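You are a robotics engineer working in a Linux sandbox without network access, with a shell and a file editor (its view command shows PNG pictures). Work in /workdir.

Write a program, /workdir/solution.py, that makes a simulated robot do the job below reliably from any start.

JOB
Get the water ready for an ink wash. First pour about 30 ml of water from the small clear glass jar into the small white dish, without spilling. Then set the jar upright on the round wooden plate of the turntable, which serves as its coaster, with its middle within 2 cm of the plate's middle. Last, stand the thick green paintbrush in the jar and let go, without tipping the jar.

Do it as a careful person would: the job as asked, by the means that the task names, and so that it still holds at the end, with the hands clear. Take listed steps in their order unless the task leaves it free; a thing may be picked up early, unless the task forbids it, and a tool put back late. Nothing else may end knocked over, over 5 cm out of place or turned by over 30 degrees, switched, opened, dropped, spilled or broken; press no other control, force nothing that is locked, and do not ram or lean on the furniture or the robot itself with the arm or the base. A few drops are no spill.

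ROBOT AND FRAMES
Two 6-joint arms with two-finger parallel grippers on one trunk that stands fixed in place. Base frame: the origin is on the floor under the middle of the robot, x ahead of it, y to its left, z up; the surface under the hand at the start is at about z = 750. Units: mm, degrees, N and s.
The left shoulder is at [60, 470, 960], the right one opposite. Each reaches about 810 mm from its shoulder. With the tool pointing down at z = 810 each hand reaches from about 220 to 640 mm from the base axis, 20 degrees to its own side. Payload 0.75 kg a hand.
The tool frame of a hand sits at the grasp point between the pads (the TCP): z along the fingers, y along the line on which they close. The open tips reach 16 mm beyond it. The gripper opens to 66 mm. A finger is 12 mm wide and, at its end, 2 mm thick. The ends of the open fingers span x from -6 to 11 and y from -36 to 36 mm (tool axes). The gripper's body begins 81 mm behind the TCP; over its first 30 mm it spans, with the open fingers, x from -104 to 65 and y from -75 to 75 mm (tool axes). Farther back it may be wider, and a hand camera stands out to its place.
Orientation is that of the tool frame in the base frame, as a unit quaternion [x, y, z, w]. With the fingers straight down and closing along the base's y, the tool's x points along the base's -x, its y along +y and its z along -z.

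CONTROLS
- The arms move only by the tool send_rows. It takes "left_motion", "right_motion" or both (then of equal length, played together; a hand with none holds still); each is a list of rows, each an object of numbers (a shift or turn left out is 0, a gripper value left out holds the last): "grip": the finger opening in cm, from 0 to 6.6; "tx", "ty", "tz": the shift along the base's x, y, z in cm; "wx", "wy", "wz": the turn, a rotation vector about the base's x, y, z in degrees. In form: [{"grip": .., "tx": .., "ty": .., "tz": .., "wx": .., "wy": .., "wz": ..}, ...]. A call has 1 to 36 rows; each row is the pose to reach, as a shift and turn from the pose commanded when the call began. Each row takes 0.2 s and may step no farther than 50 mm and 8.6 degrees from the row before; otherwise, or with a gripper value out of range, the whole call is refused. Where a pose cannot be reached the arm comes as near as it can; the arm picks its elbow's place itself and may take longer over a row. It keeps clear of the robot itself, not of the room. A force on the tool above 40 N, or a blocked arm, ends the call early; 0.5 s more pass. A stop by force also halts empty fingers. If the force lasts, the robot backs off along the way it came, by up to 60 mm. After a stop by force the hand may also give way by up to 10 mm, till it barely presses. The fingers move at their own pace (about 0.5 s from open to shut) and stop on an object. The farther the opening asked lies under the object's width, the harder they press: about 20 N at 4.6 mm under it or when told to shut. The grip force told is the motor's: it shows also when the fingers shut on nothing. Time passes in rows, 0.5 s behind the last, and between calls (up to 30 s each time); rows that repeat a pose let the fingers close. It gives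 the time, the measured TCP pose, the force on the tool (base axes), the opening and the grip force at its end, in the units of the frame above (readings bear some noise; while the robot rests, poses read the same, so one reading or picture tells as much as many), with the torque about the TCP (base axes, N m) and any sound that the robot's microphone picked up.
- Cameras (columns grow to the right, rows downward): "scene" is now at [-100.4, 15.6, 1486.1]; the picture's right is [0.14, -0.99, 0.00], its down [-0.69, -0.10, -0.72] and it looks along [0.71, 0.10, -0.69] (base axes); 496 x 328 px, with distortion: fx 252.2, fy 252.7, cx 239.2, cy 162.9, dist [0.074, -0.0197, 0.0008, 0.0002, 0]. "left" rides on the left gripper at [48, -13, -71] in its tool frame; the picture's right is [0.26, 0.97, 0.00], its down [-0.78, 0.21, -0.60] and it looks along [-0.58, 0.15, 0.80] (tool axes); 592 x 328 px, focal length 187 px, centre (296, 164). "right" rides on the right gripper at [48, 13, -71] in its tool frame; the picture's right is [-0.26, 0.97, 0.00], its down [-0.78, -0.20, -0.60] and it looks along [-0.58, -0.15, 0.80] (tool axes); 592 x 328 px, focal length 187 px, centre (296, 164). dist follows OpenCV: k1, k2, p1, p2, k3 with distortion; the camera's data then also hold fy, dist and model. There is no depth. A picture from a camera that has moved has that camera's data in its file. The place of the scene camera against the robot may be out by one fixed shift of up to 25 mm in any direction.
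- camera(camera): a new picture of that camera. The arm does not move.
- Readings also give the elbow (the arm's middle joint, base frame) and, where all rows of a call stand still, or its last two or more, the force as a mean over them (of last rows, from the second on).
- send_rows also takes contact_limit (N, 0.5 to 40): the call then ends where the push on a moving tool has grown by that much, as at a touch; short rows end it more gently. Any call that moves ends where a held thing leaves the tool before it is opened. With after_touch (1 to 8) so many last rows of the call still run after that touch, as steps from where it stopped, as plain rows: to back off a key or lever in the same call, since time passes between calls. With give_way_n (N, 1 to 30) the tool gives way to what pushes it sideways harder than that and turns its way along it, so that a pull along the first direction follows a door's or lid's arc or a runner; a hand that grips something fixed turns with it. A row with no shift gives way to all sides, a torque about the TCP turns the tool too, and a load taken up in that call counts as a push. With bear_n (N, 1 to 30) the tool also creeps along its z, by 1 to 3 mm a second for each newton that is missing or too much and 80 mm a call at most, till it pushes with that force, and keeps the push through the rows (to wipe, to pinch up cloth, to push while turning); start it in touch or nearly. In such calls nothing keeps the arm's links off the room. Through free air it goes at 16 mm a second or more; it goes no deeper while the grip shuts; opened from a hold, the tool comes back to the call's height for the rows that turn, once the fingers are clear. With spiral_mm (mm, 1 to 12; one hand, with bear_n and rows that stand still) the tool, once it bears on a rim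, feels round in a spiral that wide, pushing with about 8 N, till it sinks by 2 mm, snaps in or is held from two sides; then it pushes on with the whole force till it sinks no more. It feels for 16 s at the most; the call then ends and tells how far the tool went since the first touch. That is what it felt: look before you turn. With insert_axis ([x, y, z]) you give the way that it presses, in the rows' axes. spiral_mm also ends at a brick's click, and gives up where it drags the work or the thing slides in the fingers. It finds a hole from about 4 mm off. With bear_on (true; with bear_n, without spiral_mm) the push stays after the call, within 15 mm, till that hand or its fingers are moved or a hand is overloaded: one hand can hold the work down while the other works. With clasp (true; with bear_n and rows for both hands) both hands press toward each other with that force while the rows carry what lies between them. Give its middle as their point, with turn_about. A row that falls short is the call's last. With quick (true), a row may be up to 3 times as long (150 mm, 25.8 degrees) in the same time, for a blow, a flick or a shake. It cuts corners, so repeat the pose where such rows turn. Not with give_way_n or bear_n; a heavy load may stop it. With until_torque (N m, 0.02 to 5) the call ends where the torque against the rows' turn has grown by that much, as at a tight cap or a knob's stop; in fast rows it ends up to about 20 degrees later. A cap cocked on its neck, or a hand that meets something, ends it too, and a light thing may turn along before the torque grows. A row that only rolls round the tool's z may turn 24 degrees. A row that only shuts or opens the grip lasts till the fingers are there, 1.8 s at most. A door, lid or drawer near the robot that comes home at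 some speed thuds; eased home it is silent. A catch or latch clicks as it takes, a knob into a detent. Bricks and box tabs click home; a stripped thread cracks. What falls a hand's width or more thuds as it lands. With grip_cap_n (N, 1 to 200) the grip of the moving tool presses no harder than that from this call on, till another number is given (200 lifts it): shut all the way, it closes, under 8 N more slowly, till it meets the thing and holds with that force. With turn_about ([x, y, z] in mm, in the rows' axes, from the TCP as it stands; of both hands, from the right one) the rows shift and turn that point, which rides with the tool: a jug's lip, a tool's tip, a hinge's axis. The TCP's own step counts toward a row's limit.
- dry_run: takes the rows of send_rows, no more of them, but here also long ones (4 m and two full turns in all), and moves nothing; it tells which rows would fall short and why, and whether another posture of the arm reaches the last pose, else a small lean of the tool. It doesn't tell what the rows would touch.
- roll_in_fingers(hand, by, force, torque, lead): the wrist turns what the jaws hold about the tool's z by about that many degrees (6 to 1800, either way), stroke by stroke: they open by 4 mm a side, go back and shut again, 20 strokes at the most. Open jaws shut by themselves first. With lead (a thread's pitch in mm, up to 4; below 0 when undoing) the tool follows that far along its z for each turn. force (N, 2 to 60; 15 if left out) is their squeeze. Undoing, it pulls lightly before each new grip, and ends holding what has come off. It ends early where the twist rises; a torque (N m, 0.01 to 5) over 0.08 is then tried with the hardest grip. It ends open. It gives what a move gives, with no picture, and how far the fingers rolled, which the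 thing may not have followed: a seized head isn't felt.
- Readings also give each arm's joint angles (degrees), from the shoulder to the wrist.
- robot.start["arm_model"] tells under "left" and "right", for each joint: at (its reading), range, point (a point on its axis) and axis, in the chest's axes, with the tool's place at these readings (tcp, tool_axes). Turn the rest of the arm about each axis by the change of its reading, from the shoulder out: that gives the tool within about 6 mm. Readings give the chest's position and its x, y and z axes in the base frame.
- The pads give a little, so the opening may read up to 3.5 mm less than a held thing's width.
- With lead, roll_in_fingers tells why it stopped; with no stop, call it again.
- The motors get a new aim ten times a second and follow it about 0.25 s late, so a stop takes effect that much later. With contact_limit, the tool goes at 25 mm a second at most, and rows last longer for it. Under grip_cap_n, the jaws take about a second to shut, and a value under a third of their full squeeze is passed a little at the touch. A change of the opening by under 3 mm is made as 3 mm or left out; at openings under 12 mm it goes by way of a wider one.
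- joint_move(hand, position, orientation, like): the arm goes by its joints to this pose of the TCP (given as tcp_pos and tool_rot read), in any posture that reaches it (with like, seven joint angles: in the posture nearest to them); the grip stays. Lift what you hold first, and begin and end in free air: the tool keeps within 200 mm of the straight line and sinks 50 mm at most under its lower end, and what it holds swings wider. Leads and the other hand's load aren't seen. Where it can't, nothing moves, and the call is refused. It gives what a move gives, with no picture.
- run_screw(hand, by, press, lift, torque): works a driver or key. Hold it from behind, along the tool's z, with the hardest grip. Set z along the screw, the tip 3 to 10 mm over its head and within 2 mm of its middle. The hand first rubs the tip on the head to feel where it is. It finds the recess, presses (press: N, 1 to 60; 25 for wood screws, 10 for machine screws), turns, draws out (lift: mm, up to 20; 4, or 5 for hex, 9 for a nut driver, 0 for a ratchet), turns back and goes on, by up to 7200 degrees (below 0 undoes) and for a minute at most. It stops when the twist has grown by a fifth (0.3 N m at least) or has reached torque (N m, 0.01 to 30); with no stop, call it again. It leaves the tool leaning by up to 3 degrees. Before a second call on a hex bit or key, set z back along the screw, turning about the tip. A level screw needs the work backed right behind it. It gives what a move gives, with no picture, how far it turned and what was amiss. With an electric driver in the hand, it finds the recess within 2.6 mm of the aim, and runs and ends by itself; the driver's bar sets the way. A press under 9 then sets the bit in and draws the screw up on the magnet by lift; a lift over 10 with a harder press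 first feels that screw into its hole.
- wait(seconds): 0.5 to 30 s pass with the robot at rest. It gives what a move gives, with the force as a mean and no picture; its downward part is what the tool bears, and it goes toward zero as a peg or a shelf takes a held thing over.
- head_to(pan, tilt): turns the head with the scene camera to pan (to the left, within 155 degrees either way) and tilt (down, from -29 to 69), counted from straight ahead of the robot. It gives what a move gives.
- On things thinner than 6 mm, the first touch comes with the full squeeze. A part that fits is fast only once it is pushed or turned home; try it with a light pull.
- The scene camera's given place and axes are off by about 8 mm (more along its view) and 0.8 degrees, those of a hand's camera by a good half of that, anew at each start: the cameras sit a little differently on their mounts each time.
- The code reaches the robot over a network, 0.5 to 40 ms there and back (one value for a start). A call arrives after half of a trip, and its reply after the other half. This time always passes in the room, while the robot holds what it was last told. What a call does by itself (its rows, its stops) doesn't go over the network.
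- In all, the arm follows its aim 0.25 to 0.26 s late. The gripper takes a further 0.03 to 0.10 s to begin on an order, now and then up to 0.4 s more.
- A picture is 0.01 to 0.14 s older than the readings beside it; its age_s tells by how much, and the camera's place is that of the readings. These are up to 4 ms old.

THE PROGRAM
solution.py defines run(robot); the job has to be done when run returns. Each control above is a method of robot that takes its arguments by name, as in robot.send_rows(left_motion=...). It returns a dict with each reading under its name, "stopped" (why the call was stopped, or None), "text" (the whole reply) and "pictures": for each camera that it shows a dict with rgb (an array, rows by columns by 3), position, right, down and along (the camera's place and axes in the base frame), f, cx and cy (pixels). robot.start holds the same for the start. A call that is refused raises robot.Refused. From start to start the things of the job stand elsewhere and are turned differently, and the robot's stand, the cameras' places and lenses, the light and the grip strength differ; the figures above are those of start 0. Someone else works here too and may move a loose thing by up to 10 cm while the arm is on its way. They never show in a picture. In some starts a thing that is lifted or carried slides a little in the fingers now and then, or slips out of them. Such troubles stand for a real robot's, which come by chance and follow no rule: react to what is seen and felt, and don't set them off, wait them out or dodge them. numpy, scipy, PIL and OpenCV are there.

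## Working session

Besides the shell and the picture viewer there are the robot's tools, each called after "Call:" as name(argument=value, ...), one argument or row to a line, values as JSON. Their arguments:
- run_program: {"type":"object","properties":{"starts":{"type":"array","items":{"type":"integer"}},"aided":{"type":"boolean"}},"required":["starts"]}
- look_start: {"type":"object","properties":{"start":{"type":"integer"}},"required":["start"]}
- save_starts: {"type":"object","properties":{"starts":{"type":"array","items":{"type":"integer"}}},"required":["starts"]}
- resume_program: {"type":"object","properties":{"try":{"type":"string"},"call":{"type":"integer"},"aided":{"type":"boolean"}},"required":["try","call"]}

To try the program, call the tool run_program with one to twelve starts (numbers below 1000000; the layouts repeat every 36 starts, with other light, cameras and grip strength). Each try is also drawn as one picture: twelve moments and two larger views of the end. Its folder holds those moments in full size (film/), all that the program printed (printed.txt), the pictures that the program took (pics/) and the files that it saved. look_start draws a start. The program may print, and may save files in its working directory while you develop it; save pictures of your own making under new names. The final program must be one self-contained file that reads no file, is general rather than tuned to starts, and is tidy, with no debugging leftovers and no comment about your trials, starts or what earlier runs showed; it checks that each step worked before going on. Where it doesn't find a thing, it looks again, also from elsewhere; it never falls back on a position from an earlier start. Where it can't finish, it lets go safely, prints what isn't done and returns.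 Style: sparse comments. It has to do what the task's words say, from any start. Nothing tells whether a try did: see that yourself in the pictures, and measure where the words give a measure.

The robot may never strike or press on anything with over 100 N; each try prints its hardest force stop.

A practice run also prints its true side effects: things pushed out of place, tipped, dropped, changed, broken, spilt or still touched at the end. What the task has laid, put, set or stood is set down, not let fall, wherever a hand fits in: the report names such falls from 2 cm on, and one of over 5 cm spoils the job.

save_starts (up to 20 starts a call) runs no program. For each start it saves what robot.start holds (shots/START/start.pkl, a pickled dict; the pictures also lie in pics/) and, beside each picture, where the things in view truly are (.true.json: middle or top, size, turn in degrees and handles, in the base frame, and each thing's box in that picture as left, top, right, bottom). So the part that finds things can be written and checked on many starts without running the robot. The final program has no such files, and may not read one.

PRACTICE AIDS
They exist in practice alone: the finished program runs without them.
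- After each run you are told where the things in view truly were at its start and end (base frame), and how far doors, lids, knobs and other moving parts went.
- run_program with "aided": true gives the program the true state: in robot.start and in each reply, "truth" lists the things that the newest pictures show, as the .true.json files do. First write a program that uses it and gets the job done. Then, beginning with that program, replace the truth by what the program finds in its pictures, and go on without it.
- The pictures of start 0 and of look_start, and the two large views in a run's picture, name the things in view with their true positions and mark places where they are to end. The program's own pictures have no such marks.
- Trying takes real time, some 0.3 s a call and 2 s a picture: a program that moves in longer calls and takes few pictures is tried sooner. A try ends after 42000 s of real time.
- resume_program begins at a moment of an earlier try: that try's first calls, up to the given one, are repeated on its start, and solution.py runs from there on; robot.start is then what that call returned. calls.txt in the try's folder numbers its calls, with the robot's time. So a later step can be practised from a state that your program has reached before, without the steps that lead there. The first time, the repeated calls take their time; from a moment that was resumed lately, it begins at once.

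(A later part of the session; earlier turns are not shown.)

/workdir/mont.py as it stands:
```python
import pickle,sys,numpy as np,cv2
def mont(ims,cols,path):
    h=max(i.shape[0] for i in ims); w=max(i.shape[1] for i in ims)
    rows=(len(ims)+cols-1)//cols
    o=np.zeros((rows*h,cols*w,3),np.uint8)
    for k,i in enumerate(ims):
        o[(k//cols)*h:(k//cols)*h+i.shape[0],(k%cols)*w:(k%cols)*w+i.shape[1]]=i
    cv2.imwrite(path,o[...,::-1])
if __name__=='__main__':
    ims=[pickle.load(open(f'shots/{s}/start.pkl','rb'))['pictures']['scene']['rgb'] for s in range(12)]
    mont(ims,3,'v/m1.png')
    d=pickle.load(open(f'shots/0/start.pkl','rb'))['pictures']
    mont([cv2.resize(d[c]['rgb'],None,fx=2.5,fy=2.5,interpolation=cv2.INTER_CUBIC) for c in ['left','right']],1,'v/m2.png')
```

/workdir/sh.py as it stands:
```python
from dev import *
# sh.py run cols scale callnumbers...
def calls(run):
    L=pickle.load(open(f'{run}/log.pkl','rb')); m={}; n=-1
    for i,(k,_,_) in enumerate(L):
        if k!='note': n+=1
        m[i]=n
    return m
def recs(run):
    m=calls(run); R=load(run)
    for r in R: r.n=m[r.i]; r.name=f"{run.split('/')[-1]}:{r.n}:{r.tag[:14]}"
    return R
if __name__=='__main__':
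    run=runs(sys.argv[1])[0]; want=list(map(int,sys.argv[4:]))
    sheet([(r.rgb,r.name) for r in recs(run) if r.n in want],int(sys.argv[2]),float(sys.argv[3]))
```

```bash
cd /workdir && ls runs | tail -5; ls runs/036* | head -30; cat t48.py t60.py; cat p/z_spy.py; cat mk.sh
```

```text
036_start323
037_start303
037_start313
037_start319
037_start323
runs/036_start312:
calls.txt
film
film.png
pics
printed.txt
solution.py

runs/036_start313:
calls.txt
film
film.png
pics
printed.txt
solution.py

runs/036_start314:
calls.txt
film
film.png
pics
printed.txt
solution.py

runs/036_start315:
calls.txt
film
film.png
pics
printed.txt
from dev import *
for run in runs(*sys.argv[1:]):
    L=pickle.load(open(run+'/log.pkl','rb')); n=-1; jar=None; ev=None; P=None
    for k,a,o in L:
        if k=='note': continue
        n+=1
        t=o.get('truth') or []; t=t.get('things',t) if isinstance(t,dict) else t
        j=[(np.array(x['centre']),x['tilt']) for x in t if x['name']=='water jar']
        if k=='send_rows':
            h='left' if 'left_motion' in a else 'right'
            slid=P is not None and 'go<' in a['tag'] and ('carry' in a['tag'] or 'jar' in a['tag']) or 'dip' in a['tag']
            if (o['stopped'] and 'left the tool' in o['stopped'] and 'brush' not in a['tag']) or (slid and P[h+'_gripper_width']<7 and o[h+'_grasp_force']<10):
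                ev=n; print(run[5:],n,a['tag'],h,'rows',len(a[h+'_motion']),'from',np.array(P[h+'_tcp_pos']),'to',np.array(o[h+'_tcp_pos']),'w',P[h+'_gripper_width'],o[h+'_gripper_width'],'g',o[h+'_grasp_force'],'jar',jar,(o['stopped'] or '')[:17],[x for x in o['text'].split('\n') if 'heard' in x])
        if j:
            jar=j[0]
            if ev is not None and k=='camera': print('    then',n,jar); ev=None
        if 'left_tcp_pos' in o: P=o
from sh import *
import re
num=lambda s:[float(x) for x in re.findall(r'-?\d+\.?\d*',s.replace('float64',''))]
rows=[]
for run in runs(*sys.argv[1:]):
    N=[o for k,o in notes(run) if k=='say']; cur=None
    for o in N:
        if '] in ' in o: cur=dict(run=run[5:].replace('_start',':'),H=[],end='')
        elif '] held' in o and cur is not None:
            v=num(o); cur['H'].append(v)
            if len(cur['H'])==1: rows.append(cur)
        elif '] put' in o and cur: cur['end']+='put'; cur=None
        elif 'RECOVER' in o and cur: cur['end']+='R: '
        elif '] see' in o and cur and cur['H']: cur['end']+='OUT'; cur=None
for side,name in ((1,'left'),(-1,'right')):
    R=[r for r in rows if r['H'][0][3]*side>0]
    lean=np.array([np.degrees(np.arctan2(-r['H'][0][5],-r['H'][0][7])) for r in R]); out=np.array(['OUT' in r['end'] for r in R]); slid=np.array([r['H'][0][9]-min(h[9] for h in r['H'])>.25 or 'R:' in r['end'] for r in R])
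    for lo,hi in((0,27.5),(27.5,30.5),(30.5,33.5),(33.5,60)):
        m=(lean>=lo)&(lean<hi); print(name,lo,hi,'n',m.sum(),'out',out[m].sum(),'slid',slid[m].sum(),'w',np.mean([r['H'][0][9] for r,k in zip(R,m) if k] or [0]).round(1),[r['run'] for r,k,o in zip(R,m,out) if k and o])
print('slides: drim z, dflare, dlean, dw')
for r in rows:
    for a,b in zip(r['H'],r['H'][1:]):
        if b[4]-a[4]>2.2 or abs(abs(b[6])-abs(a[6]))>3.5: print(r['run'],'L' if a[3]>0 else 'R','%.1f %.1f %.1f %.1f'%(b[4]-a[4],abs(b[6])-abs(a[6]),a[5]-b[5],b[9]-a[9]),'tilt %.0f'%b[8],end=' | ')

import pickle as _pickle, traceback as _tb
np.set_printoptions(precision=1,suppress=True,linewidth=200)
class Spy:
    def __init__(s,r):
        s._r=r; s.start=dict(r.start); s.Refused=r.Refused; s.log=[('start',{},r.start)]; s.truth={}; s._t(r.start); s.tag=''; s.n=0
        if 'arm_model' not in s.start:
            s.start['arm_model']=MODEL0['arm_model']; s.start['chest position']=MODEL0['chest position']
    def _t(s,o):
        t=o.get('truth')
        if t:
            if isinstance(t,dict): t=t.get('things',t)
            for x in t:
                if x['name']=='ink brush' and x['size'][0]<12: continue
                s.truth[x['name']]=x
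    def __getattr__(s,n):
        f=getattr(s._r,n)
        def g(**k):
            o=f(**k); s.n+=1; s.log.append((n,dict(k,tag=s.where(),bias=s.bias(k.get('camera'))),o)); s._t(o)
            if o.get('stopped'): print('   STOP',s.n,o['stopped'])
            ex=[x for x in o['text'].split('\n') if not x.startswith(('left','right','chest','head','time','stops so','stopped'))]
            if ex and n!='camera': print('   TXT',s.n,ex)
            return o
        return g
    def where(s):
        import sys
        f=sys._getframe(2); o=[]
        while f and f.f_code.co_name!='run':
            if f.f_code.co_name not in('picture','__init__','g','follow','move','<genexpr>','settle'): o.append(f.f_code.co_name)
            f=f.f_back
        return '<'.join(o[:2])
    def bias(s,c):
        a=_ARMS.get(c); return a and (a.offsets.copy(),a.lift.copy())
    def note(s,k,v): s.log.append(('note',{'tag':k},v))
_ARMS={}
_ai=Arm.__init__
def _init(a,*x): _ai(a,*x); _ARMS[a.name]=a; globals()['SPY']=a.robot
Arm.__init__=_init
def say(*a):
    import sys
    t=' '.join(f'{x:.2f}' if isinstance(x,float) else str(x) for x in a)
    SPY.log.append(('note',{'tag':'say'},f'[{sum(n!="note" for n,_,_ in SPY.log)-1}] '+t))
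_run=run
def run(robot):
    s=Spy(robot)
    try: _run(s)
    except Exception: _tb.print_exc(file=__import__('sys').stdout)
    finally: _pickle.dump(s.log,open('log.pkl','wb'))
#!/bin/sh
cd /workdir; cat p/a_arm.py p/b_view.py p/c_ring.py p/d_brush.py p/e_job.py p/${1:-x_run}.py p/z_spy.py > solution.py; python3 -m py_compile solution.py
```

```bash
cd /workdir && cat runs/036_start315/printed.txt; cat runs/036_start315/calls.txt | cut -c1-150 | head -80; ls runs/036_start315/pics | head -80; cat pk.py
```

```text
The dish holds about 26 ml.
1 1.9 s send_rows
2 3.9 s send_rows
3 3.9 s camera
4 11.8 s send_rows
5 11.9 s camera
6 14.1 s send_rows
7 14.1 s camera
8 16.6 s send_rows
9 16.6 s camera
10 19.1 s send_rows
11 19.1 s camera
12 24.2 s send_rows
13 24.2 s camera
14 29.1 s send_rows
15 29.1 s camera
16 33.1 s send_rows
17 33.1 s camera
18 36.5 s send_rows
19 36.6 s camera
20 40.3 s send_rows
21 40.3 s camera
22 42.1 s send_rows
23 42.1 s camera
24 44.0 s send_rows
25 44.0 s camera
26 45.6 s send_rows
27 47.6 s send_rows
28 47.6 s camera
29 51.2 s send_rows
30 51.2 s camera
31 53.6 s send_rows
32 53.7 s camera
33 55.3 s send_rows
34 59.1 s send_rows
35 59.1 s camera
36 63.0 s send_rows
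37 64.3 s send_rows
38 66.9 s send_rows
39 67.6 s send_rows
40 68.8 s send_rows
41 69.9 s send_rows
42 71.0 s send_rows
43 72.2 s send_rows
44 73.3 s send_rows
45 74.4 s send_rows
46 75.8 s send_rows
47 77.9 s send_rows
48 79.4 s send_rows
49 79.5 s camera
50 81.5 s send_rows
51 81.5 s camera
52 83.1 s send_rows
53 85.6 s send_rows
54 88.6 s send_rows
55 88.6 s camera
56 93.4 s send_rows
57 93.4 s camera
58 97.7 s send_rows
59 97.7 s camera
60 99.1 s send_rows
61 99.1 s camera
62 102.3 s send_rows
63 102.4 s camera
64 106.1 s send_rows
65 106.1 s camera
66 109.8 s send_rows
67 109.8 s camera
68 113.8 s send_rows
69 113.9 s camera
70 115.7 s send_rows
71 115.7 s camera
72 117.5 s send_rows
73 118.7 s send_rows
74 118.7 s camera
75 120.4 s send_rows
76 122.4 s send_rows
77 124.1 s send_rows
78 124.1 s camera
79 125.7 s send_rows
80 126.7 s send_rows
000_left.json
000_left.png
000_right.json
000_right.png
000_scene.json
000_scene.png
003_left.json
003_left.png
006_left.json
006_left.png
008_left.json
008_left.png
010_left.json
010_left.png
013_left.json
013_left.png
016_left.json
016_left.png
018_left.json
018_left.png
021_left.json
021_left.png
023_left.json
023_left.png
026_left.json
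026_left.png
028_left.json
028_left.png
030_left.json
030_left.png
034_left.json
034_left.png
037_left.json
037_left.png
039_left.json
039_left.png
043_left.json
043_left.png
060_left.json
060_left.png
063_left.json
063_left.png
068_right.json
068_right.png
070_right.json
070_right.png
073_right.json
073_right.png
075_right.json
075_right.png
077_right.json
077_right.png
080_right.json
080_right.png
082_right.json
082_right.png
085_right.json
085_right.png
087_right.json
087_right.png
090_right.json
090_right.png
095_right.json
095_right.png
108_right.json
108_right.png
110_right.json
110_right.png
113_right.json
113_right.png
115_right.json
115_right.png
119_right.json
119_right.png
121_right.json
121_right.png
137_left.json
137_left.png
140_left.json
140_left.png
from dev import *
# pk.py run cols scale picnumbers...
run=glob.glob('runs/'+sys.argv[1])[0]
it=[(cv2.imread(f)[...,::-1],f.split('/')[-1]) for n in sys.argv[4:] for f in glob.glob(f'{run}/pics/{int(n):03d}_*.png')]
sheet(it,int(sys.argv[2]),float(sys.argv[3]))
```

View /workdir/runs/036_start315/film.png

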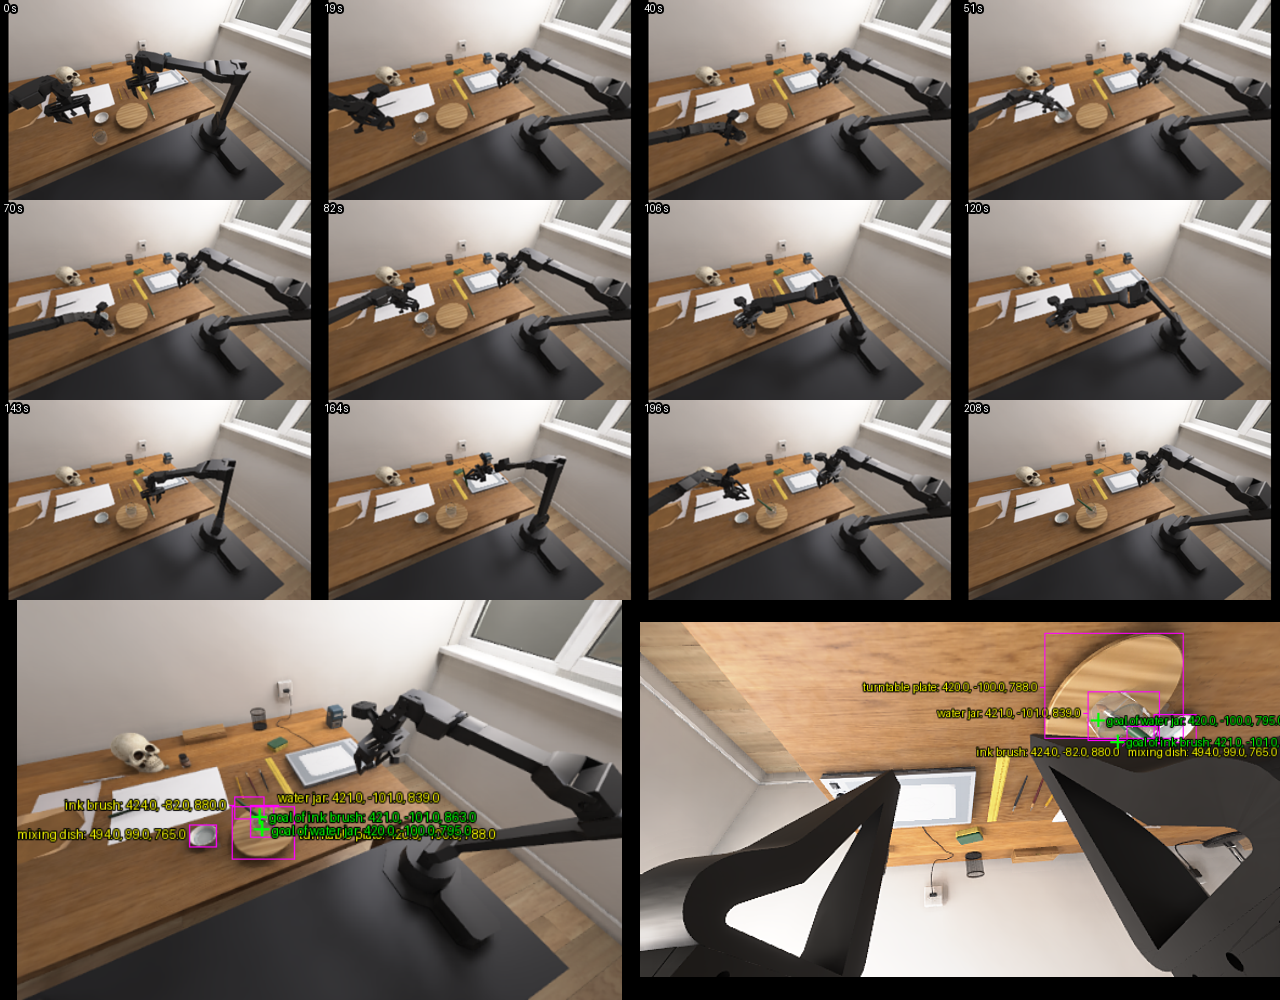

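```bash
cd /workdir && rm -f v/a.png; python3 pk.py 036_start315 2 1.3 28 30 34 37 39 43 60 63
```

```text
(no output)
```

View /workdir/v/a.png

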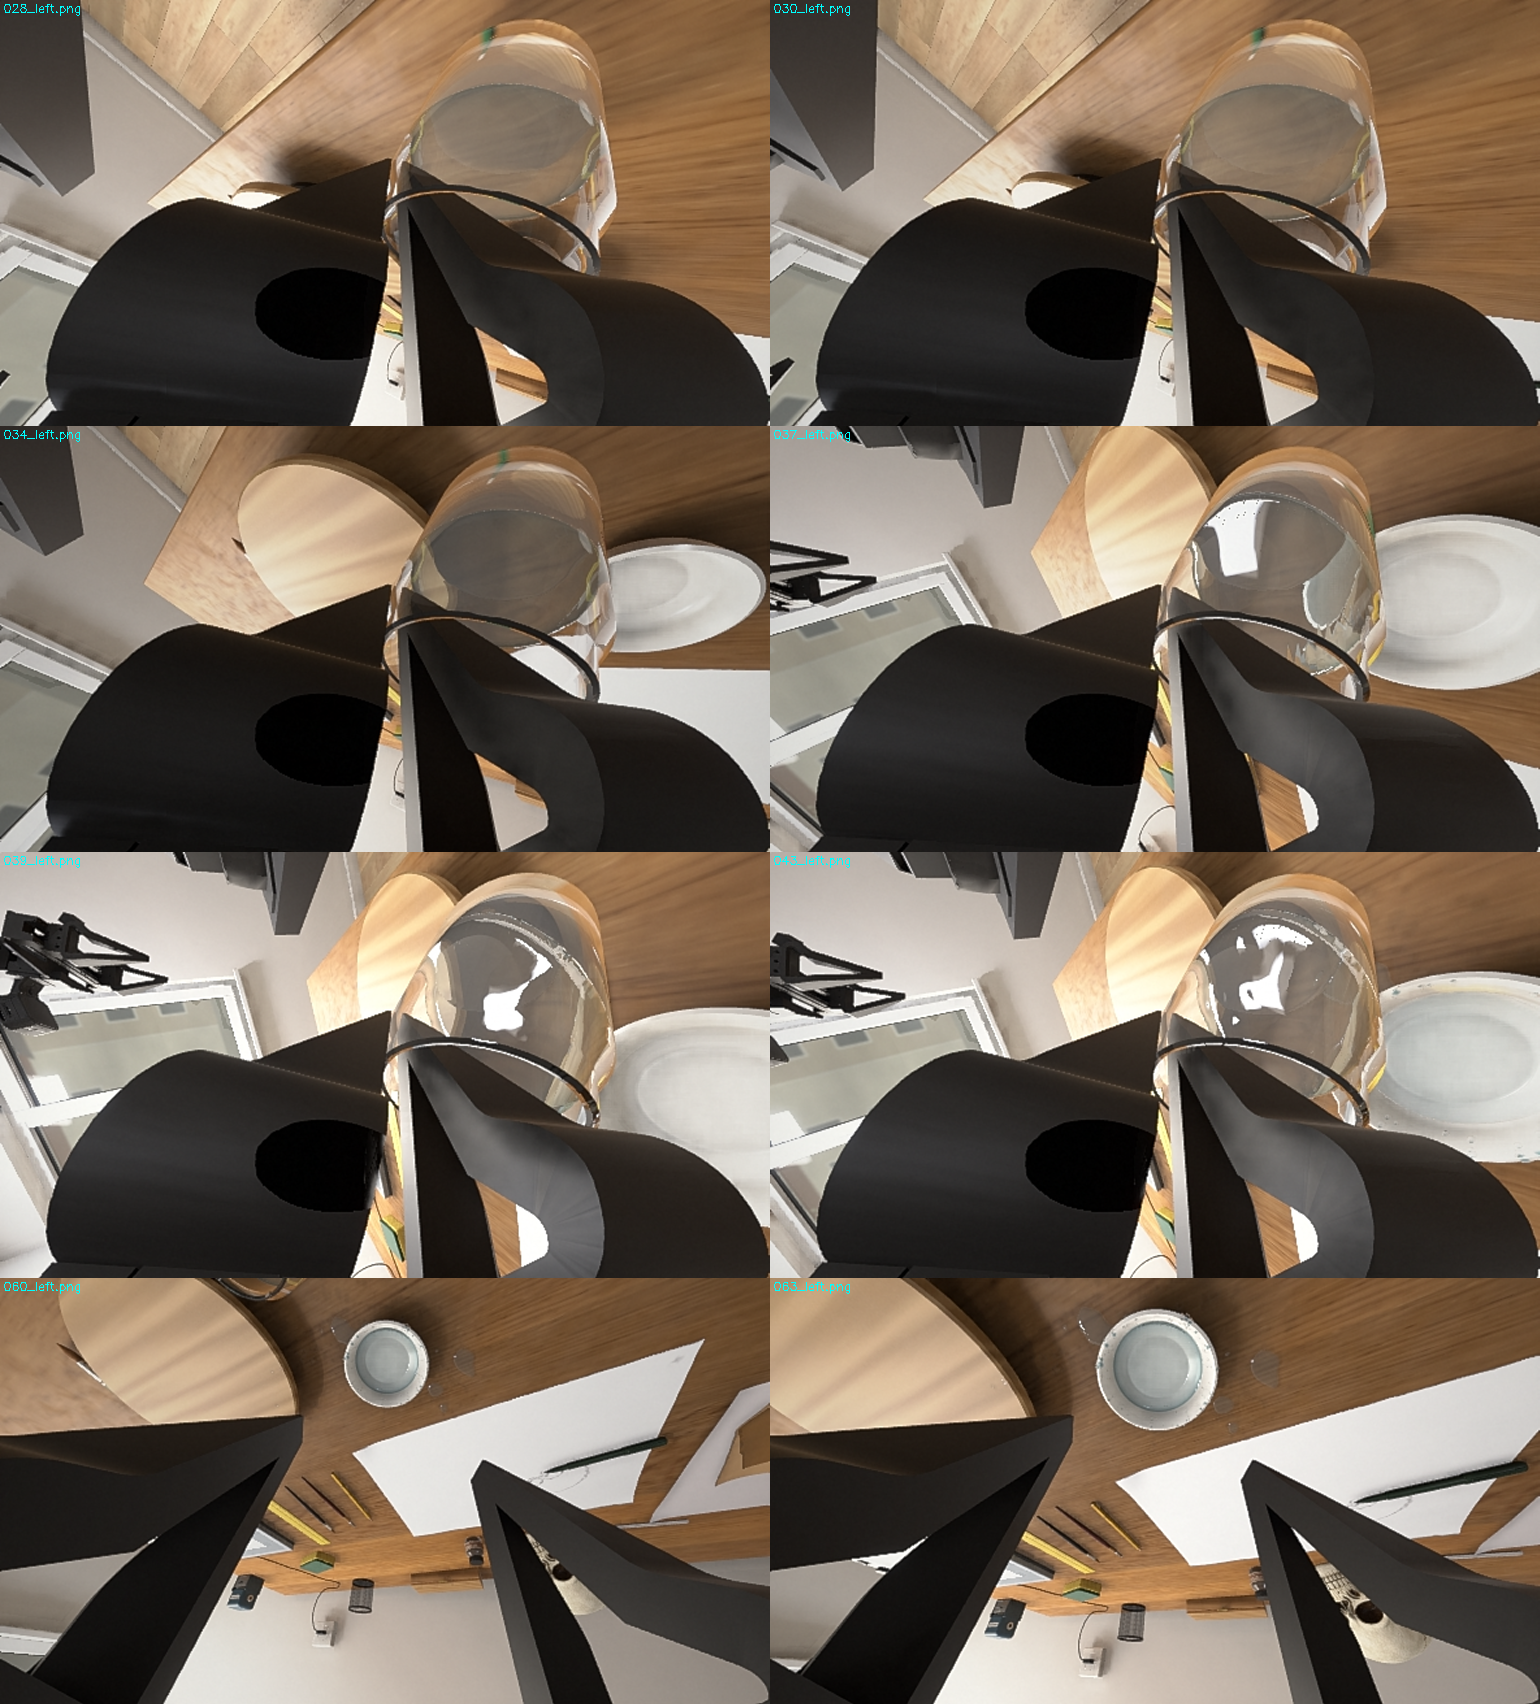

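```bash
cd /workdir && ls runs | cut -d_ -f1 | uniq -c | tr '\n' ' '; echo; python3 t60.py 026 027 028 029 031 032 033 034 035 2>&1 | cut -c1-2500; python3 t48.py 020 021 022 023 024 025 026 027 028 029 031 032 033 034 035 037 2>&1 | cut -c1-260
```

```text
      1 003       1 004       1 005       2 006       1 007       1 008       1 009       1 010       6 011       1 012       1 013       3 014       1 015       4 016       2 017       4 018      12 019       8 020      10 021       1 022       8 023       6 024       6 025      12 026       1 027      12 028      12 029      12 030       8 031       8 032      10 033       8 034       1 035      12 036       4 037 
left 0 27.5 n 68 out 3 slid 33 w 4.9 ['026:81', '029:103', '031:303']
left 27.5 30.5 n 5 out 0 slid 3 w 5.4 []
left 30.5 33.5 n 4 out 0 slid 2 w 5.4 []
left 33.5 60 n 0 out 0 slid 0 w 0.0 []
right 0 27.5 n 62 out 4 slid 15 w 4.7 ['026:87', '029:109', '029:110', '031:110']
right 27.5 30.5 n 9 out 0 slid 1 w 5.0 []
right 30.5 33.5 n 5 out 0 slid 0 w 5.2 []
right 33.5 60 n 5 out 1 slid 2 w 5.3 ['034:306']
slides: drim z, dflare, dlean, dw
026:77 L 2.3 0.4 -2.2 0.0 tilt 2 | 026:80 R -5.3 3.7 -2.9 0.0 tilt 2 | 026:81 R 18.3 -14.0 -0.9 -1.2 tilt 15 | 028:90 R 11.2 -6.4 0.8 0.0 tilt 4 | 028:92 L 4.7 -5.1 1.3 -0.4 tilt 7 | 029:100 R 2.4 -2.2 0.1 -0.4 tilt 1 | 029:101 R 4.1 -3.4 0.3 0.0 tilt 2 | 029:103 L 2.8 0.7 4.8 0.0 tilt 5 | 029:109 R 2.4 -2.6 0.4 0.0 tilt 3 | 029:110 R 12.0 6.6 -10.6 1.6 tilt 13 | 031:301 R 2.6 -1.5 0.0 0.0 tilt 2 | 031:306 L 12.6 -3.4 1.3 -0.3 tilt 2 | 031:306 L 6.4 -10.4 -1.1 -0.8 tilt 11 | 031:307 L 2.3 -2.9 1.9 -0.2 tilt 4 | 031:307 R 3.6 -0.5 -1.7 0.0 tilt 1 | 032:76 R 3.0 -1.5 -0.6 0.0 tilt 3 | 032:303 R 8.7 -9.1 -2.9 -0.4 tilt 11 | 033:58 R 3.9 -5.2 -2.8 2.3 tilt 3 | 033:58 R 16.7 -10.9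 0.5 -3.1 tilt 11 | 033:77 R 16.3 -7.9 1.9 -1.6 tilt 6 | 033:77 R 3.4 -6.9 0.8 -0.2 tilt 7 | 033:77 R 2.9 -0.9 2.6 0.0 tilt 3 | 033:303 R 3.9 6.5 -6.1 -0.3 tilt 10 | 033:304 L 5.3 0.7 5.2 0.0 tilt 2 | 033:305 R 2.5 0.2 1.6 0.0 tilt 1 | 034:77 L 2.2 -1.8 -2.1 -0.6 tilt 4 | 034:77 R 3.3 -1.1 0.4 -0.2 tilt 1 | 034:303 L -3.8 6.6 0.9 0.0 tilt 37 | 034:303 R 2.3 2.8 -4.4 0.0 tilt 6 | 034:307 L 3.8 -0.5 5.3 -0.5 tilt 36 | 034:307 R 6.2 -3.2 3.7 0.0 tilt 5 | 
025_start207 27 go<carry left rows 7 from [315.4 103.4 889.4] to [344.6  72.7 888.8] w 4.5 0.0 g 25.6 jar (array([336., 120., 852.]), 1) stopped in row 4  []
    then 32 (array([311.,  62., 794.]), 0)
026_start81 27 go<carry left rows 4 from [461.2  75.3 851.9] to [463.7  72.1 906.4] w 4.5 0.0 g 22.0 jar (array([478.,  95., 809.]), 2) stopped in row 4  []
    then 32 (array([453.,  94., 794.]), 0)
026_start81 112 go<carry right rows 6 from [335.5 105.5 898.3] to [386.3  39.1 906.7] w 4.5 9.0 g 0.2 jar (array([361.,  89., 855.]), 0)  []
    then 115 (array([402.,  34., 845.]), 15)
026_start87 82 go<carry right rows 4 from [348.8   6.  849.4] to [351.5   8.7 910.2] w 5.2 0.0 g 25.8 jar (array([370.,  -9., 804.]), 3) stopped in row 4  ['heard: thud, thud, thud']
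    then 86 (array([ 826., 1115.,   35.]), 90)
029_start103 26 go<carry left rows 2 from [448.6 130.8 846.9] to [451.1 129.4 878.9] w 5.2 0.0 g 25.1 jar (array([469., 157., 805.]), 2) stopped in row 2  []
    then 31 (array([457., 131., 794.]), 0)
029_start109 124 go<carry right rows 4 from [381.2  78.9 853.1] to [383.1  80.  908.1] w 4.2 0.0 g 18.7 jar (array([403.,  64., 809.]), 1) stopped in row 4  []
    then 128 (array([376.,  93., 794.]), 0)
029_start110 78 go<carry right rows 4 from [371.3  67.2 849. ] to [374.3  68.2 898.9] w 4.3 5.9 g 0.1 jar (array([395.,  51., 809.]), 3)  []
    then 79 (array([375.,  74., 802.]), 15)
029_start110 80 go<carry right rows 6 from [374.3  68.2 898.9] to [376.3  67.1 907.2] w 5.9 0.0 g 15.5 jar (array([375.,  74., 802.]), 15) stopped in row 1  []
    then 84 (array([363.,  86., 794.]), 0)
031_start110 80 go<carry right rows 4 from [382.9  78.9 848.2] to [386.6  82.7 907. ] w 4.5 0.0 g 16.3 jar (array([394.,  55., 807.]), 1) stopped in row 4  []
    then 84 (array([381., 103., 794.]), 0)
031_start303 30 go<carry left rows 6 from [439.6 131.  873.7] to [475.6 160.5 877.1] w 4.6 0.0 g 16.6 jar (array([458., 150., 830.]), 2) stopped in row 4  []
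    then 35 (array([440., 117., 794.]), 0)
033_start58 76 go<take_jar right rows 3 from [439.6  36.5 831.5] to [439.1  35.9 841.4] w 5.1 7.4 g 0.4 jar (array([446.,  13., 795.]), 2)  []
    then 77 (array([444.,  17., 795.]), 2)
034_start306 82 go<carry right rows 7 from [391.9 124.  893.2] to [453.7  60.4 905.3] w 6.1 0.0 g 24.5 jar (array([410.,  95., 851.]), 2) stopped in row 7  []
    then 86 (array([441., 118., 794.]), 0)
037_start303 28 go<carry left rows 3 from [380.5  72.9 836.9] to [381.   70.7 873.8] w 6.8 0.0 g 16.7 jar (array([396.,  92., 799.]), 8) stopped in row 3  []
    then 33 (array([379.,  66., 794.]), 0)
037_start303 59 go<carry left rows 7 from [356.8  40.2 863.5] to [434.6 103.7 881.7] w 6.8 0.0 g 16.4 jar (array([379.,  66., 833.]), 0) stopped in row 7  []
    then 64 (array([411.,  73., 794.]), 0)
```

```bash
cd /workdir && cat dev.py sh.py says.py t51.py | head -90
```

```text
import pickle,glob,sys,types,importlib,numpy as np,cv2
from mont import mont
np.set_printoptions(precision=1,suppress=True,linewidth=220)
def code(*parts):
    m=types.ModuleType('sol'); exec(compile(''.join(open(f'p/{p}.py').read() for p in parts),'sol','exec'),m.__dict__); return m
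class Rec: pass
def load(run):
    L=pickle.load(open(f'{run}/log.pkl','rb')); st={}; T={}; out=[]
    start=L[0][2]
    for i,(n,k,o) in enumerate(L):
        if n=='note': continue
        st={**st,**o}
        t=o.get('truth')
        if t:
            if isinstance(t,dict): t=t.get('things',t)
            T={**T,**{x['name']:x for x in t if not(x['name']=='ink brush' and x['size'][0]<12)}}
        if n=='camera':
            r=Rec(); r.i=i; r.tag=k['tag']; r.cam=k['camera']; r.pic=o['pictures'][r.cam]; r.rgb=r.pic['rgb']; r.st=st; r.T=T; r.run=run; r.bias=k.get('bias'); r.start=start; r.name=f"{run.split('/')[-1]}:{i}:{r.tag}"; out.append(r)
    return out
def notes(run): return [(k['tag'],o) for n,k,o in pickle.load(open(f'{run}/log.pkl','rb')) if n=='note']
def runs(*pats): return sorted([r for p in pats for r in glob.glob(f'runs/{p}*') if glob.glob(r+'/log.pkl')],key=lambda r:(r[5:8],int(r.split('start')[1])))
def sheet(items,cols,sc=1,box=None,path='v/a.png'):
    ims=[]
    for im,label in items:
        if box: im=im[box[1]:box[3],box[0]:box[2]]
        im=cv2.resize(np.ascontiguousarray(im).astype(np.uint8),None,fx=sc,fy=sc,interpolation=cv2.INTER_CUBIC if sc>1 else cv2.INTER_AREA)
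        cv2.putText(im,label,(3,12),0,.4,(0,255,255),1); ims.append(im)
    mont(ims,cols,path)
def arm_of(S,r):
    rob=types.SimpleNamespace(start=r.start if 'arm_model' in r.start else pickle.load(open('shots/0/start.pkl','rb')))
    a=S.Arm(rob,r.cam,dict(r.st)); a.picture=lambda:r.rgb
    return a
_M={}
def view(S,r):
    key=(r.run,r.cam)
    if key not in _M:
        import os
        f=f'{r.run}/mount_{r.cam}.npy'
        if not os.path.exists(f):
            rs=[x for x in load(r.run) if x.cam==r.cam and x.st[r.cam+'_gripper_width']>27][:7]
            np.save(f,np.median([S.View(arm_of(S,x)).arm.mounts[0] for x in rs],0))
        _M[key]=np.load(f)
    a=arm_of(S,r); a.mounts=[_M[key]]*7
    if r.bias is not None and r.bias[0].shape==(6,): a.offsets,a.lift=r.bias
    return S.View(a)
from dev import *
# sh.py run cols scale callnumbers...
def calls(run):
    L=pickle.load(open(f'{run}/log.pkl','rb')); m={}; n=-1
    for i,(k,_,_) in enumerate(L):
        if k!='note': n+=1
        m[i]=n
    return m
def recs(run):
    m=calls(run); R=load(run)
    for r in R: r.n=m[r.i]; r.name=f"{run.split('/')[-1]}:{r.n}:{r.tag[:14]}"
    return R
if __name__=='__main__':
    run=runs(sys.argv[1])[0]; want=list(map(int,sys.argv[4:]))
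    sheet([(r.rgb,r.name) for r in recs(run) if r.n in want],int(sys.argv[2]),float(sys.argv[3]))
from dev import *
import re
pat=sys.argv[1]
for run in runs(*sys.argv[2:]):
    print('==',run)
    for k,o in notes(run):
        if k=='say' and re.search(pat,o): print(o.replace('array','').replace('np.float64','').replace('  ',' ').replace('  ',' '))
from dev import *
run=runs(sys.argv[1])[0]; lo,hi=int(sys.argv[2]),int(sys.argv[3])
L=pickle.load(open(run+'/log.pkl','rb')); n=-1
for k,a,o in L:
    if k=='note':
        if lo<=n<=hi and o.split('] ')[1].startswith(('down','plate','put')): print('   ',o[:150])
        continue
    n+=1
    if lo<=n<=hi and k=='send_rows':
        h='left' if 'left_motion' in a else 'right'
        t=o.get('truth') or []; t=t.get('things',t) if isinstance(t,dict) else t
        T={x['name']:x for x in t}; j=T.get('water jar',{})
        r=a[h+'_motion'][-1]
        print(n,a['tag'][:16],len(a[h+'_motion']),'cmd',np.array([r['tx'],r['ty'],r['tz']])*10,np.array([r['wx'],r['wy'],r['wz']]),'p',np.array(o[h+'_tcp_pos']),'q',np.array(o[h+'_joint angles']),'jar',j.get('centre'),j.get('tilt'),j.get('yaw'),T.get('turntable',{}).get('yaw'))
```

```bash
cd /workdir && python3 says.py 'held|\] in |RECOVER|put' 037 | cut -c1-175
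```

```text
== runs/037_start303
[23] in 0.59 [-0.7 0.6 -1.8] [-3.1 1.3 0. ] -0.73 [ 0. 0.1 -0. -1.4 1.6 -2.3]
[25] held 0.42 [ -7.3 25.6 -22.6] axis [-23.6 -14. -50.3] tilt 0.48 w 7.60 wet 0.66 45.23 true [[401.0, 93.0, 794.0], 1]
[27] held 0.43 [ -1.9 29. -15.3] axis [-21.1 -6.5 -52.9] tilt 7.78 w 6.80 wet 0.51 39.74 true [[396.0, 92.0, 799.0], 8]
[28] RECOVER [' File "solution.py", line 640, in go', ' raise Lost'] ['attempt', 'work', 'pour', 'dip', 'carry', 'go']
[51] in 0.57 [ 3.1 -3.5 -2.1] [ 1.5 -1.4 0. ] -1.16 [ 0. 0.1 0. -1.2 1.8 -2.2]
[53] in 0.59 [ 3.7 -2.3 -0.4] [-0.2 -0.9 0. ] -1.16 [ 0. 0.1 0. -1.2 1.8 -2.2]
[55] held 0.56 [ -2.9 24.3 -26.7] axis [-22.3 -11.5 -51.5] tilt 2.91 w 7.60 wet 0.60 36.12 true [[378.0, 61.0, 794.0], 0]
[57] held 0.56 [ -0.3 28.9 -19.1] axis [-19.7 -5.2 -53.5] tilt 9.70 w 6.80 wet 0.63 38.16 true [[375.0, 60.0, 799.0], 9]
[59] RECOVER [' File "solution.py", line 640, in go', ' raise Lost'] ['attempt', 'work', 'pour', 'dip', 'carry', 'go']
[82] in 0.63 [ 0.2 -2.2 -0.3] [ 2.9 -3.1 0. ] -0.20 [ 0. 0.1 -0.1 -1.1 2. -2.7]
[84] held 0.45 [ -5.3 24.1 -20.7] axis [-22.9 -16.4 -49.9] tilt 2.63 w 6.80 wet 0.66 42.81 true [[410.0, 71.0, 795.0], 2]
[87] held 0.56 [ -4.1 27.4 -18.9] axis [-22.3 -9.9 -51.9] tilt 4.13 w 6.10 wet 0.55 41.76 true [[410.0, 71.0, 806.0], 3]
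[90] held 0.45 [ 4.4 27.4 -2.2] axis [-23.1 -12.5 -50.9] tilt 3.10 w 3.40 wet 0.40 45.30 true [[461.0, 129.0, 808.0], 5]
[92] held 0.40 [ 3.9 26.4 -2.4] axis [-15.5 -6.4 -54.8] tilt 10.37 w 3.00 wet 0.52 55.83 true [[513.0, 191.0, 820.0], 14]
[93] held 0.38 [ 3.3 27.8 7.1] axis [-20.7 -0.4 -53.4] tilt 12.67 w 3.00 wet 0.52 44.06 true [[514.0, 191.0, 820.0], 14]
[93] RECOVER [' File "solution.py", line 767, in check_grip', ' raise Lost'] ['attempt', 'work', 'pour', 'dip', 'expect_dish', 'watch_dish', 'check_grip']
[99] put [[516.0, 201.0, 795.0], 2]
[123] in 0.64 [ 3.2 -4. -2.1] [ 0.9 -1.7 0. ] -0.18 [ 0. 0.2 -0.1 -1.1 1.9 -2.8]
[125] in 0.68 [-4.4 2. 2.9] [-0.7 -0.2 0. ] -0.18 [ 0. 0.2 -0.1 -1.1 1.9 -2.8]
[127] held 0.56 [ -3.8 24.7 -25.6] axis [-24.6 -11.5 -50.5] tilt 2.35 w 8.00 wet 0.51 42.66 true [[517.0, 197.0, 794.0], 1]
[130] held 0.31 [-1.5 27.6 -2.1] axis [-40.1 -4.3 -40.7] tilt 22.62 w 6.80 wet 0.33 37.33 true [[517.0, 193.0, 802.0], 10]
[134] held 0.36 [ 0.6 26.4 -5.9] axis [-35.1 -4.2 -45.1] tilt 4.46 w 6.80 wet 0.26 47.10 true [[514.0, 206.0, 821.0], 23]
[134] RECOVER [' File "solution.py", line 850, in expect_dish', ' raise Lost'] ['attempt', 'work', 'pour', 'dip', 'expect_dish']
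[146] put [[492.0, 128.0, 802.0], 19]
[170] in 0.69 [-1.5 0.3 0.8] [ 0.3 -0.8 0. ] -0.38 [ 0. 0.2 -0.2 -1. 1.8 -2.8]
[172] held 0.40 [ -1.6 26.1 -23.5] axis [-21.4 -11.8 -51.8] tilt 3.56 w 7.20 wet 0.53 44.12 true [[490.0, 120.0, 794.0], 0]
[175] held 0.45 [ -0.5 29.4 -18.1] axis [-21. -4.2 -53.1] tilt 9.73 w 5.70 wet 0.63 37.31 true [[489.0, 117.0, 802.0], 9]
[177] held 0.36 [ 6.1 25.8 -11.3] axis [-18.5 -21.6 -49.8] tilt 17.78 w 3.80 wet 0.34 45.36 true [[489.0, 116.0, 804.0], 7]
[179] held 0.35 [ 8.1 26.6 -9.1] axis [-23.9 -14.1 -50.1] tilt 8.97 w 3.80 wet 0.22 45.38 true [[505.0, 180.0, 815.0], 24]
[181] held 0.31 [ 7.8 26.2 -10.4] axis [-24.4 -16.1 -49.3] tilt 25.81 w 3.80 wet 0.20 38.71 true [[538.0, 235.0, 850.0], 42]
[183] held 0.42 [ 3.9 26.8 -2.7] axis [-21.1 -18.2 -50.1] tilt 42.51 w 3.40 wet 0 None true [[532.0, 219.0, 825.0], 54]
[186] held 0.49 [ 3.1 27.8 5.7] axis [-15.5 -6. -54.8] tilt 48.20 w 3.00 wet 0 None true [[529.0, 230.0, 851.0], 52]
[189] held 0.71 [ 4.4 28.1 13.2] axis [-20.6 4.8 -53.2] tilt 12.89 w 2.70 wet 0.36 46.16 true [[500.0, 201.0, 823.0], 12]
[189] RECOVER [' File "solution.py", line 767, in check_grip', ' raise Lost'] ['attempt', 'work', 'pour', 'put_aside', 'carry', 'check_grip']
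[195] put [[508.0, 205.0, 795.0], 1]
== runs/037_start313
[21] in 0.69 [-0.1 0. 0.6] [ 0.2 -2.9 0. ] -0.44 [0. 0.1 0.2 3.7 0.2 0.7]
[23] held 0.36 [ -5.2 24.7 -20.7] axis [-21. -15.9 -50.9] tilt 3.73 w 6.40 wet 0.76 40.63 true [[376.0, 136.0, 795.0], 2]
[25] held 0.28 [ -6. 24.4 -20.6] axis [-21.9 -16.4 -50.4] tilt 3.02 w 6.40 wet 0.72 41.20 true [[374.0, 138.0, 806.0], 2]
[28] held 0.36 [ -6.2 24.7 -20.4] axis [-22. -15.7 -50.5] tilt 0.72 w 6.40 wet 0.66 41.13 true [[422.0, 225.0, 834.0], 2]
[30] held 0.61 [ -2.3 27.1 -19.5] axis [-15.3 -11.8 -53.9] tilt 32.66 w 4.80 wet 0.73 40.75 true [[458.0, 275.0, 855.0], 33]
[32] held 0.57 [ -2.4 27.2 -19.4] axis [-15.3 -11.8 -53.9] tilt 43.02 w 4.80 wet 0 None true [[447.0, 265.0, 834.0], 44]
[36] held 0.59 [ -1.3 28. -18.3] axis [-14.7 -11.6 -54.2] tilt 34.98 w 4.60 wet 0.71 43.83 true [[458.0, 275.0, 850.0], 36]
[46] put [[423.0, 57.0, 796.0], 4]
[70] in 0.57 [-1.6 -1.6 -1.3] [-1.1 -0. 0. ] 0.45 [ 0. -0.3 0.1 3. 1.1 0.7]
[72] held 0.42 [-12.2 -20.1 -35.7] axis [-35.6 34.4 -28.8] tilt 30.14 w 7.00 wet 0.14 55.90 true [[427.0, 63.0, 795.0], 1]
[75] held 0.33 [ -5.9 -17.1 -37. ] axis [-22.4 43.1 -30.3] tilt 35.71 w 5.20 wet 0.14 36.22 true [[429.0, 66.0, 803.0], 11]
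[77] held 0.28 [ -5.7 -16.8 -38.1] axis [-22.4 43.7 -29.6] tilt 1.54 w 5.00 wet 0.25 50.45 true [[418.0, 105.0, 842.0], 43]
[80] held 0.28 [ -6. -16.5 -38.1] axis [-22.7 43.8 -29.2] tilt 0.45 w 5.00 wet 0.17 36.65 true [[473.0, -55.0, 848.0], 45]
[85] put [[480.0, -55.0, 848.0], 44]
[93] RECOVER [' File "solution.py", line 934, in jar_offset', ' raise Lost'] ['attempt', 'work', 'place_jar', 'jar_offset']
== runs/037_start319
[21] in 0.57 [ 3.5 -1.2 0.4] [ 1.8 -2. 0. ] -0.27 [ 0. -0.1 0.2 3. 2.7 -0.6]
[23] held 0.40 [ -1. 24.6 -24.9] axis [-28.7 -15.2 -47.2] tilt 5.84 w 6.70 wet 0.30 39.99 true [[470.0, 152.0, 795.0], 2]
[25] held 0.42 [ -3.8 24.3 -24.4] axis [-17.2 -16. -52.3] tilt 6.51 w 6.70 wet 0.75 43.79 true [[468.0, 154.0, 804.0], 2]
[29] held 0.38 [ -4.5 24.8 -21.9] axis [-19.7 -14.8 -51.7] tilt 2.68 w 6.70 wet 0.66 40.66 true [[317.0, 197.0, 833.0], 5]
[31] held 0.47 [ -6.2 24.9 -22.2] axis [-23.5 -15.2 -50. ] tilt 27.45 w 6.70 wet 0.62 38.57 true [[349.0, 243.0, 851.0], 27]
[33] held 0.47 [ -4.8 24.8 -23.9] axis [-23.5 -15.2 -50. ] tilt 43.54 w 6.70 wet 0 None true [[340.0, 225.0, 827.0], 43]
[35] held 0.40 [ -5.3 24.4 -23.5] axis [-23.5 -15.2 -50. ] tilt 47.96 w 6.40 wet 0 None true [[346.0, 222.0, 810.0], 46]
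[37] held 0.40 [ -2.7 23.7 -27.7] axis [-23.1 -18.5 -49. ] tilt 31.58 w 6.40 wet 0.44 43.31 true [[354.0, 232.0, 852.0], 33]
[40] held 0.69 [ -3.6 24.9 -21.4] axis [-19.2 -14.4 -52. ] tilt 7.71 w 5.40 wet 0.57 41.75 true [[330.0, 182.0, 835.0], 9]
[49] put [[340.0, 101.0, 795.0], 2]
[73] in 0.67 [-0.8 1.1 -1.1] [ 1.5 1.1 -0. ] 0.58 [ 0. 0. 0.3 0.1 1.7 -1.4]
[75] held 0.33 [ -3.3 -25.7 -22.7] axis [-20.5 12.5 -52. ] tilt 4.32 w 7.40 wet 0.59 48.45 true [[342.0, 105.0, 794.0], 1]
[78] held 0.36 [ -1.9 -27.7 -19.4] axis [-19. 6.6 -53.7] tilt 8.69 w 6.10 wet 0.54 47.98 true [[341.0, 108.0, 804.0], 9]
[81] RECOVER [' File "solution.py", line 640, in go', ' raise Lost'] ['attempt', 'work', 'place_jar', 'carry', 'go']
[87] put [[338.0, 80.0, 794.0], 0]
[107] in 0.72 [-3.3 2.7 0.5] [-0.3 0. 0. ] 0.61 [ 0. -0. 0.4 0.6 1.7 -2.5]
[109] in 0.72 [-1.6 -0.6 0.7] [-0.6 -0.1 0. ] 0.61 [ 0. -0. 0.4 0.6 1.7 -2.5]
[111] held 0.43 [ -6. -24.9 -20.7] axis [-22.3 14.9 -50.7] tilt 1.24 w 7.40 wet 0.68 46.96 true [[337.0, 84.0, 795.0], 1]
[114] held 0.40 [ -2. -28.7 -17.7] axis [-19.8 6.9 -53.3] tilt 7.68 w 6.40 wet 0.57 45.46 true [[335.0, 87.0, 799.0], 8]
[116] held 0.42 [ -1.8 -28.9 -17.6] axis [-17.4 6.8 -54.2] tilt 3.26 w 6.10 wet 0.53 46.89 true [[338.0, 84.0, 860.0], 3]
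[119] held 0.43 [ -1.6 -28.8 -17.2] axis [-18.5 6.4 -53.8] tilt 0.79 w 6.10 wet 0.70 43.74 true [[423.0, -55.0, 858.0], 0]
[126] put [[420.0, -48.0, 839.0], 1]
== runs/037_start323
[23] in 0.55 [-0.8 1.2 1. ] [ 0.2 -1.3 0. ] -0.60 [ 0. 0.3 0.3 -2. -0.4 -0.4]
[25] held 0.42 [ -2.2 26.5 -24.1] axis [-22.5 -9.7 -51.8] tilt 4.57 w 6.70 wet 0.62 33.70 true [[373.0, 139.0, 794.0], 1]
[27] held 0.38 [ -1.3 25. -24.4] axis [-20.9 -12. -52. ] tilt 3.26 w 6.70 wet 0.66 33.90 true [[371.0, 140.0, 809.0], 1]
[30] held 0.43 [ -1.1 25.3 -24.3] axis [-21. -11.6 -52.1] tilt 0.35 w 6.70 wet 0.64 33.34 true [[341.0, 229.0, 833.0], 4]
[32] held 0.45 [ -3.1 25.6 -23.5] axis [-20.7 -13.1 -51.8] tilt 26.07 w 6.70 wet 0.76 39.01 true [[373.0, 276.0, 852.0], 25]
[34] held 0.49 [ -2.4 25.4 -23.6] axis [-20.7 -13.1 -51.8] tilt 44.09 w 6.70 wet 0 None true [[361.0, 262.0, 828.0], 43]
[37] held 0.43 [ -5.9 23.6 -22.7] axis [-22.1 -16.9 -50.1] tilt 31.29 w 6.40 wet 0.54 42.58 true [[370.0, 274.0, 853.0], 31]
[48] put [[390.0, 57.0, 794.0], 0]
[66] in 0.57 [-3.5 2.6 1.6] [-0.1 0.1 0. ] -0.60 [ 0. 0.4 0.2 -2.1 -0.4 -0.6]
[68] held 0.54 [ -7.3 24.3 -19.1] axis [-24.2 -17.2 -49. ] tilt 3.61 w 6.40 wet 0.69 47.12 true [[387.0, 58.0, 795.0], 2]
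[70] held 0.49 [ -6.1 24.7 -19. ] axis [-22.9 -14.5 -50.5] tilt 0.86 w 6.40 wet 0.54 45.21 true [[385.0, 60.0, 806.0], 2]
[74] held 0.56 [ -3.9 25. -21.6] axis [-25.3 -12.9 -49.7] tilt 2.28 w 6.40 wet 0.65 38.61 true [[339.0, 227.0, 838.0], 1]
[76] held 0.49 [ -4.9 25.4 -20.2] axis [-21.7 -14.8 -50.9] tilt 25.96 w 6.40 wet 0.69 47.49 true [[377.0, 276.0, 853.0], 26]
[78] held 0.43 [ -6.5 25.5 -18.7] axis [-21.7 -14.8 -50.9] tilt 46.89 w 6.10 wet 0 None true [[360.0, 264.0, 827.0], 47]
[81] held 0.49 [ -4.5 25. -22. ] axis [-23.2 -15.1 -50.2] tilt 34.94 w 6.10 wet 0.66 46.10 true [[364.0, 275.0, 854.0], 35]
[92] put [[391.0, 55.0, 794.0], 1]
[116] in 0.53 [-3. 0.8 1.1] [-2.4 -0.1 0. ] -1.18 [ 0. 0.4 0.1 -2.8 -0.5 -0.7]
[118] held 0.50 [ -4.6 -27.4 -20.8] axis [-22.2 12.1 -51.4] tilt 2.80 w 7.00 wet 0.76 50.73 true [[392.0, 58.0, 794.0], 0]
[121] held 0.42 [ -1.7 -25.6 -25.5] axis [-24.1 19.2 -48.3] tilt 6.64 w 6.70 wet 0.41 47.94 true [[390.0, 59.0, 806.0], 3]
[125] held 0.42 [ -0.4 -25.3 -27.7] axis [-24.5 20.1 -47.7] tilt 1.32 w 6.70 wet 0.19 41.48 true [[471.0, -93.0, 854.0], 11]
[129] put [[479.0, -86.0, 844.0], 12]
[141] in 0.63 [2.2 0.3 0.2] [-3.4 -0.3 0. ] -0.86 [ 0. 0.4 0.1 -2.4 -0.5 -1.5]
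[143] held 0.35 [ -3.8 -26.1 -21.4] axis [-21.4 13.7 -51.3] tilt 2.29 w 6.40 wet 0.58 50.45 true [[478.0, -77.0, 840.0], 2]
[146] held 0.42 [ -5.2 -24.7 -19.7] axis [-23.2 14.5 -50.3] tilt 1.12 w 6.40 wet 0.61 48.76 true [[475.0, -75.0, 854.0], 2]
[148] held 0.33 [ -5.5 -24.6 -20. ] axis [-23.4 15.7 -49.9] tilt 1.52 w 6.40 wet 0.50 50.85 true [[461.0, -101.0, 858.0], 1]
[155] put [[470.0, -99.0, 839.0], 1]
[176] RECOVER [' File "solution.py", line 640, in go', ' raise Lost'] ['attempt', 'work', 'place_brush', 'go']
```

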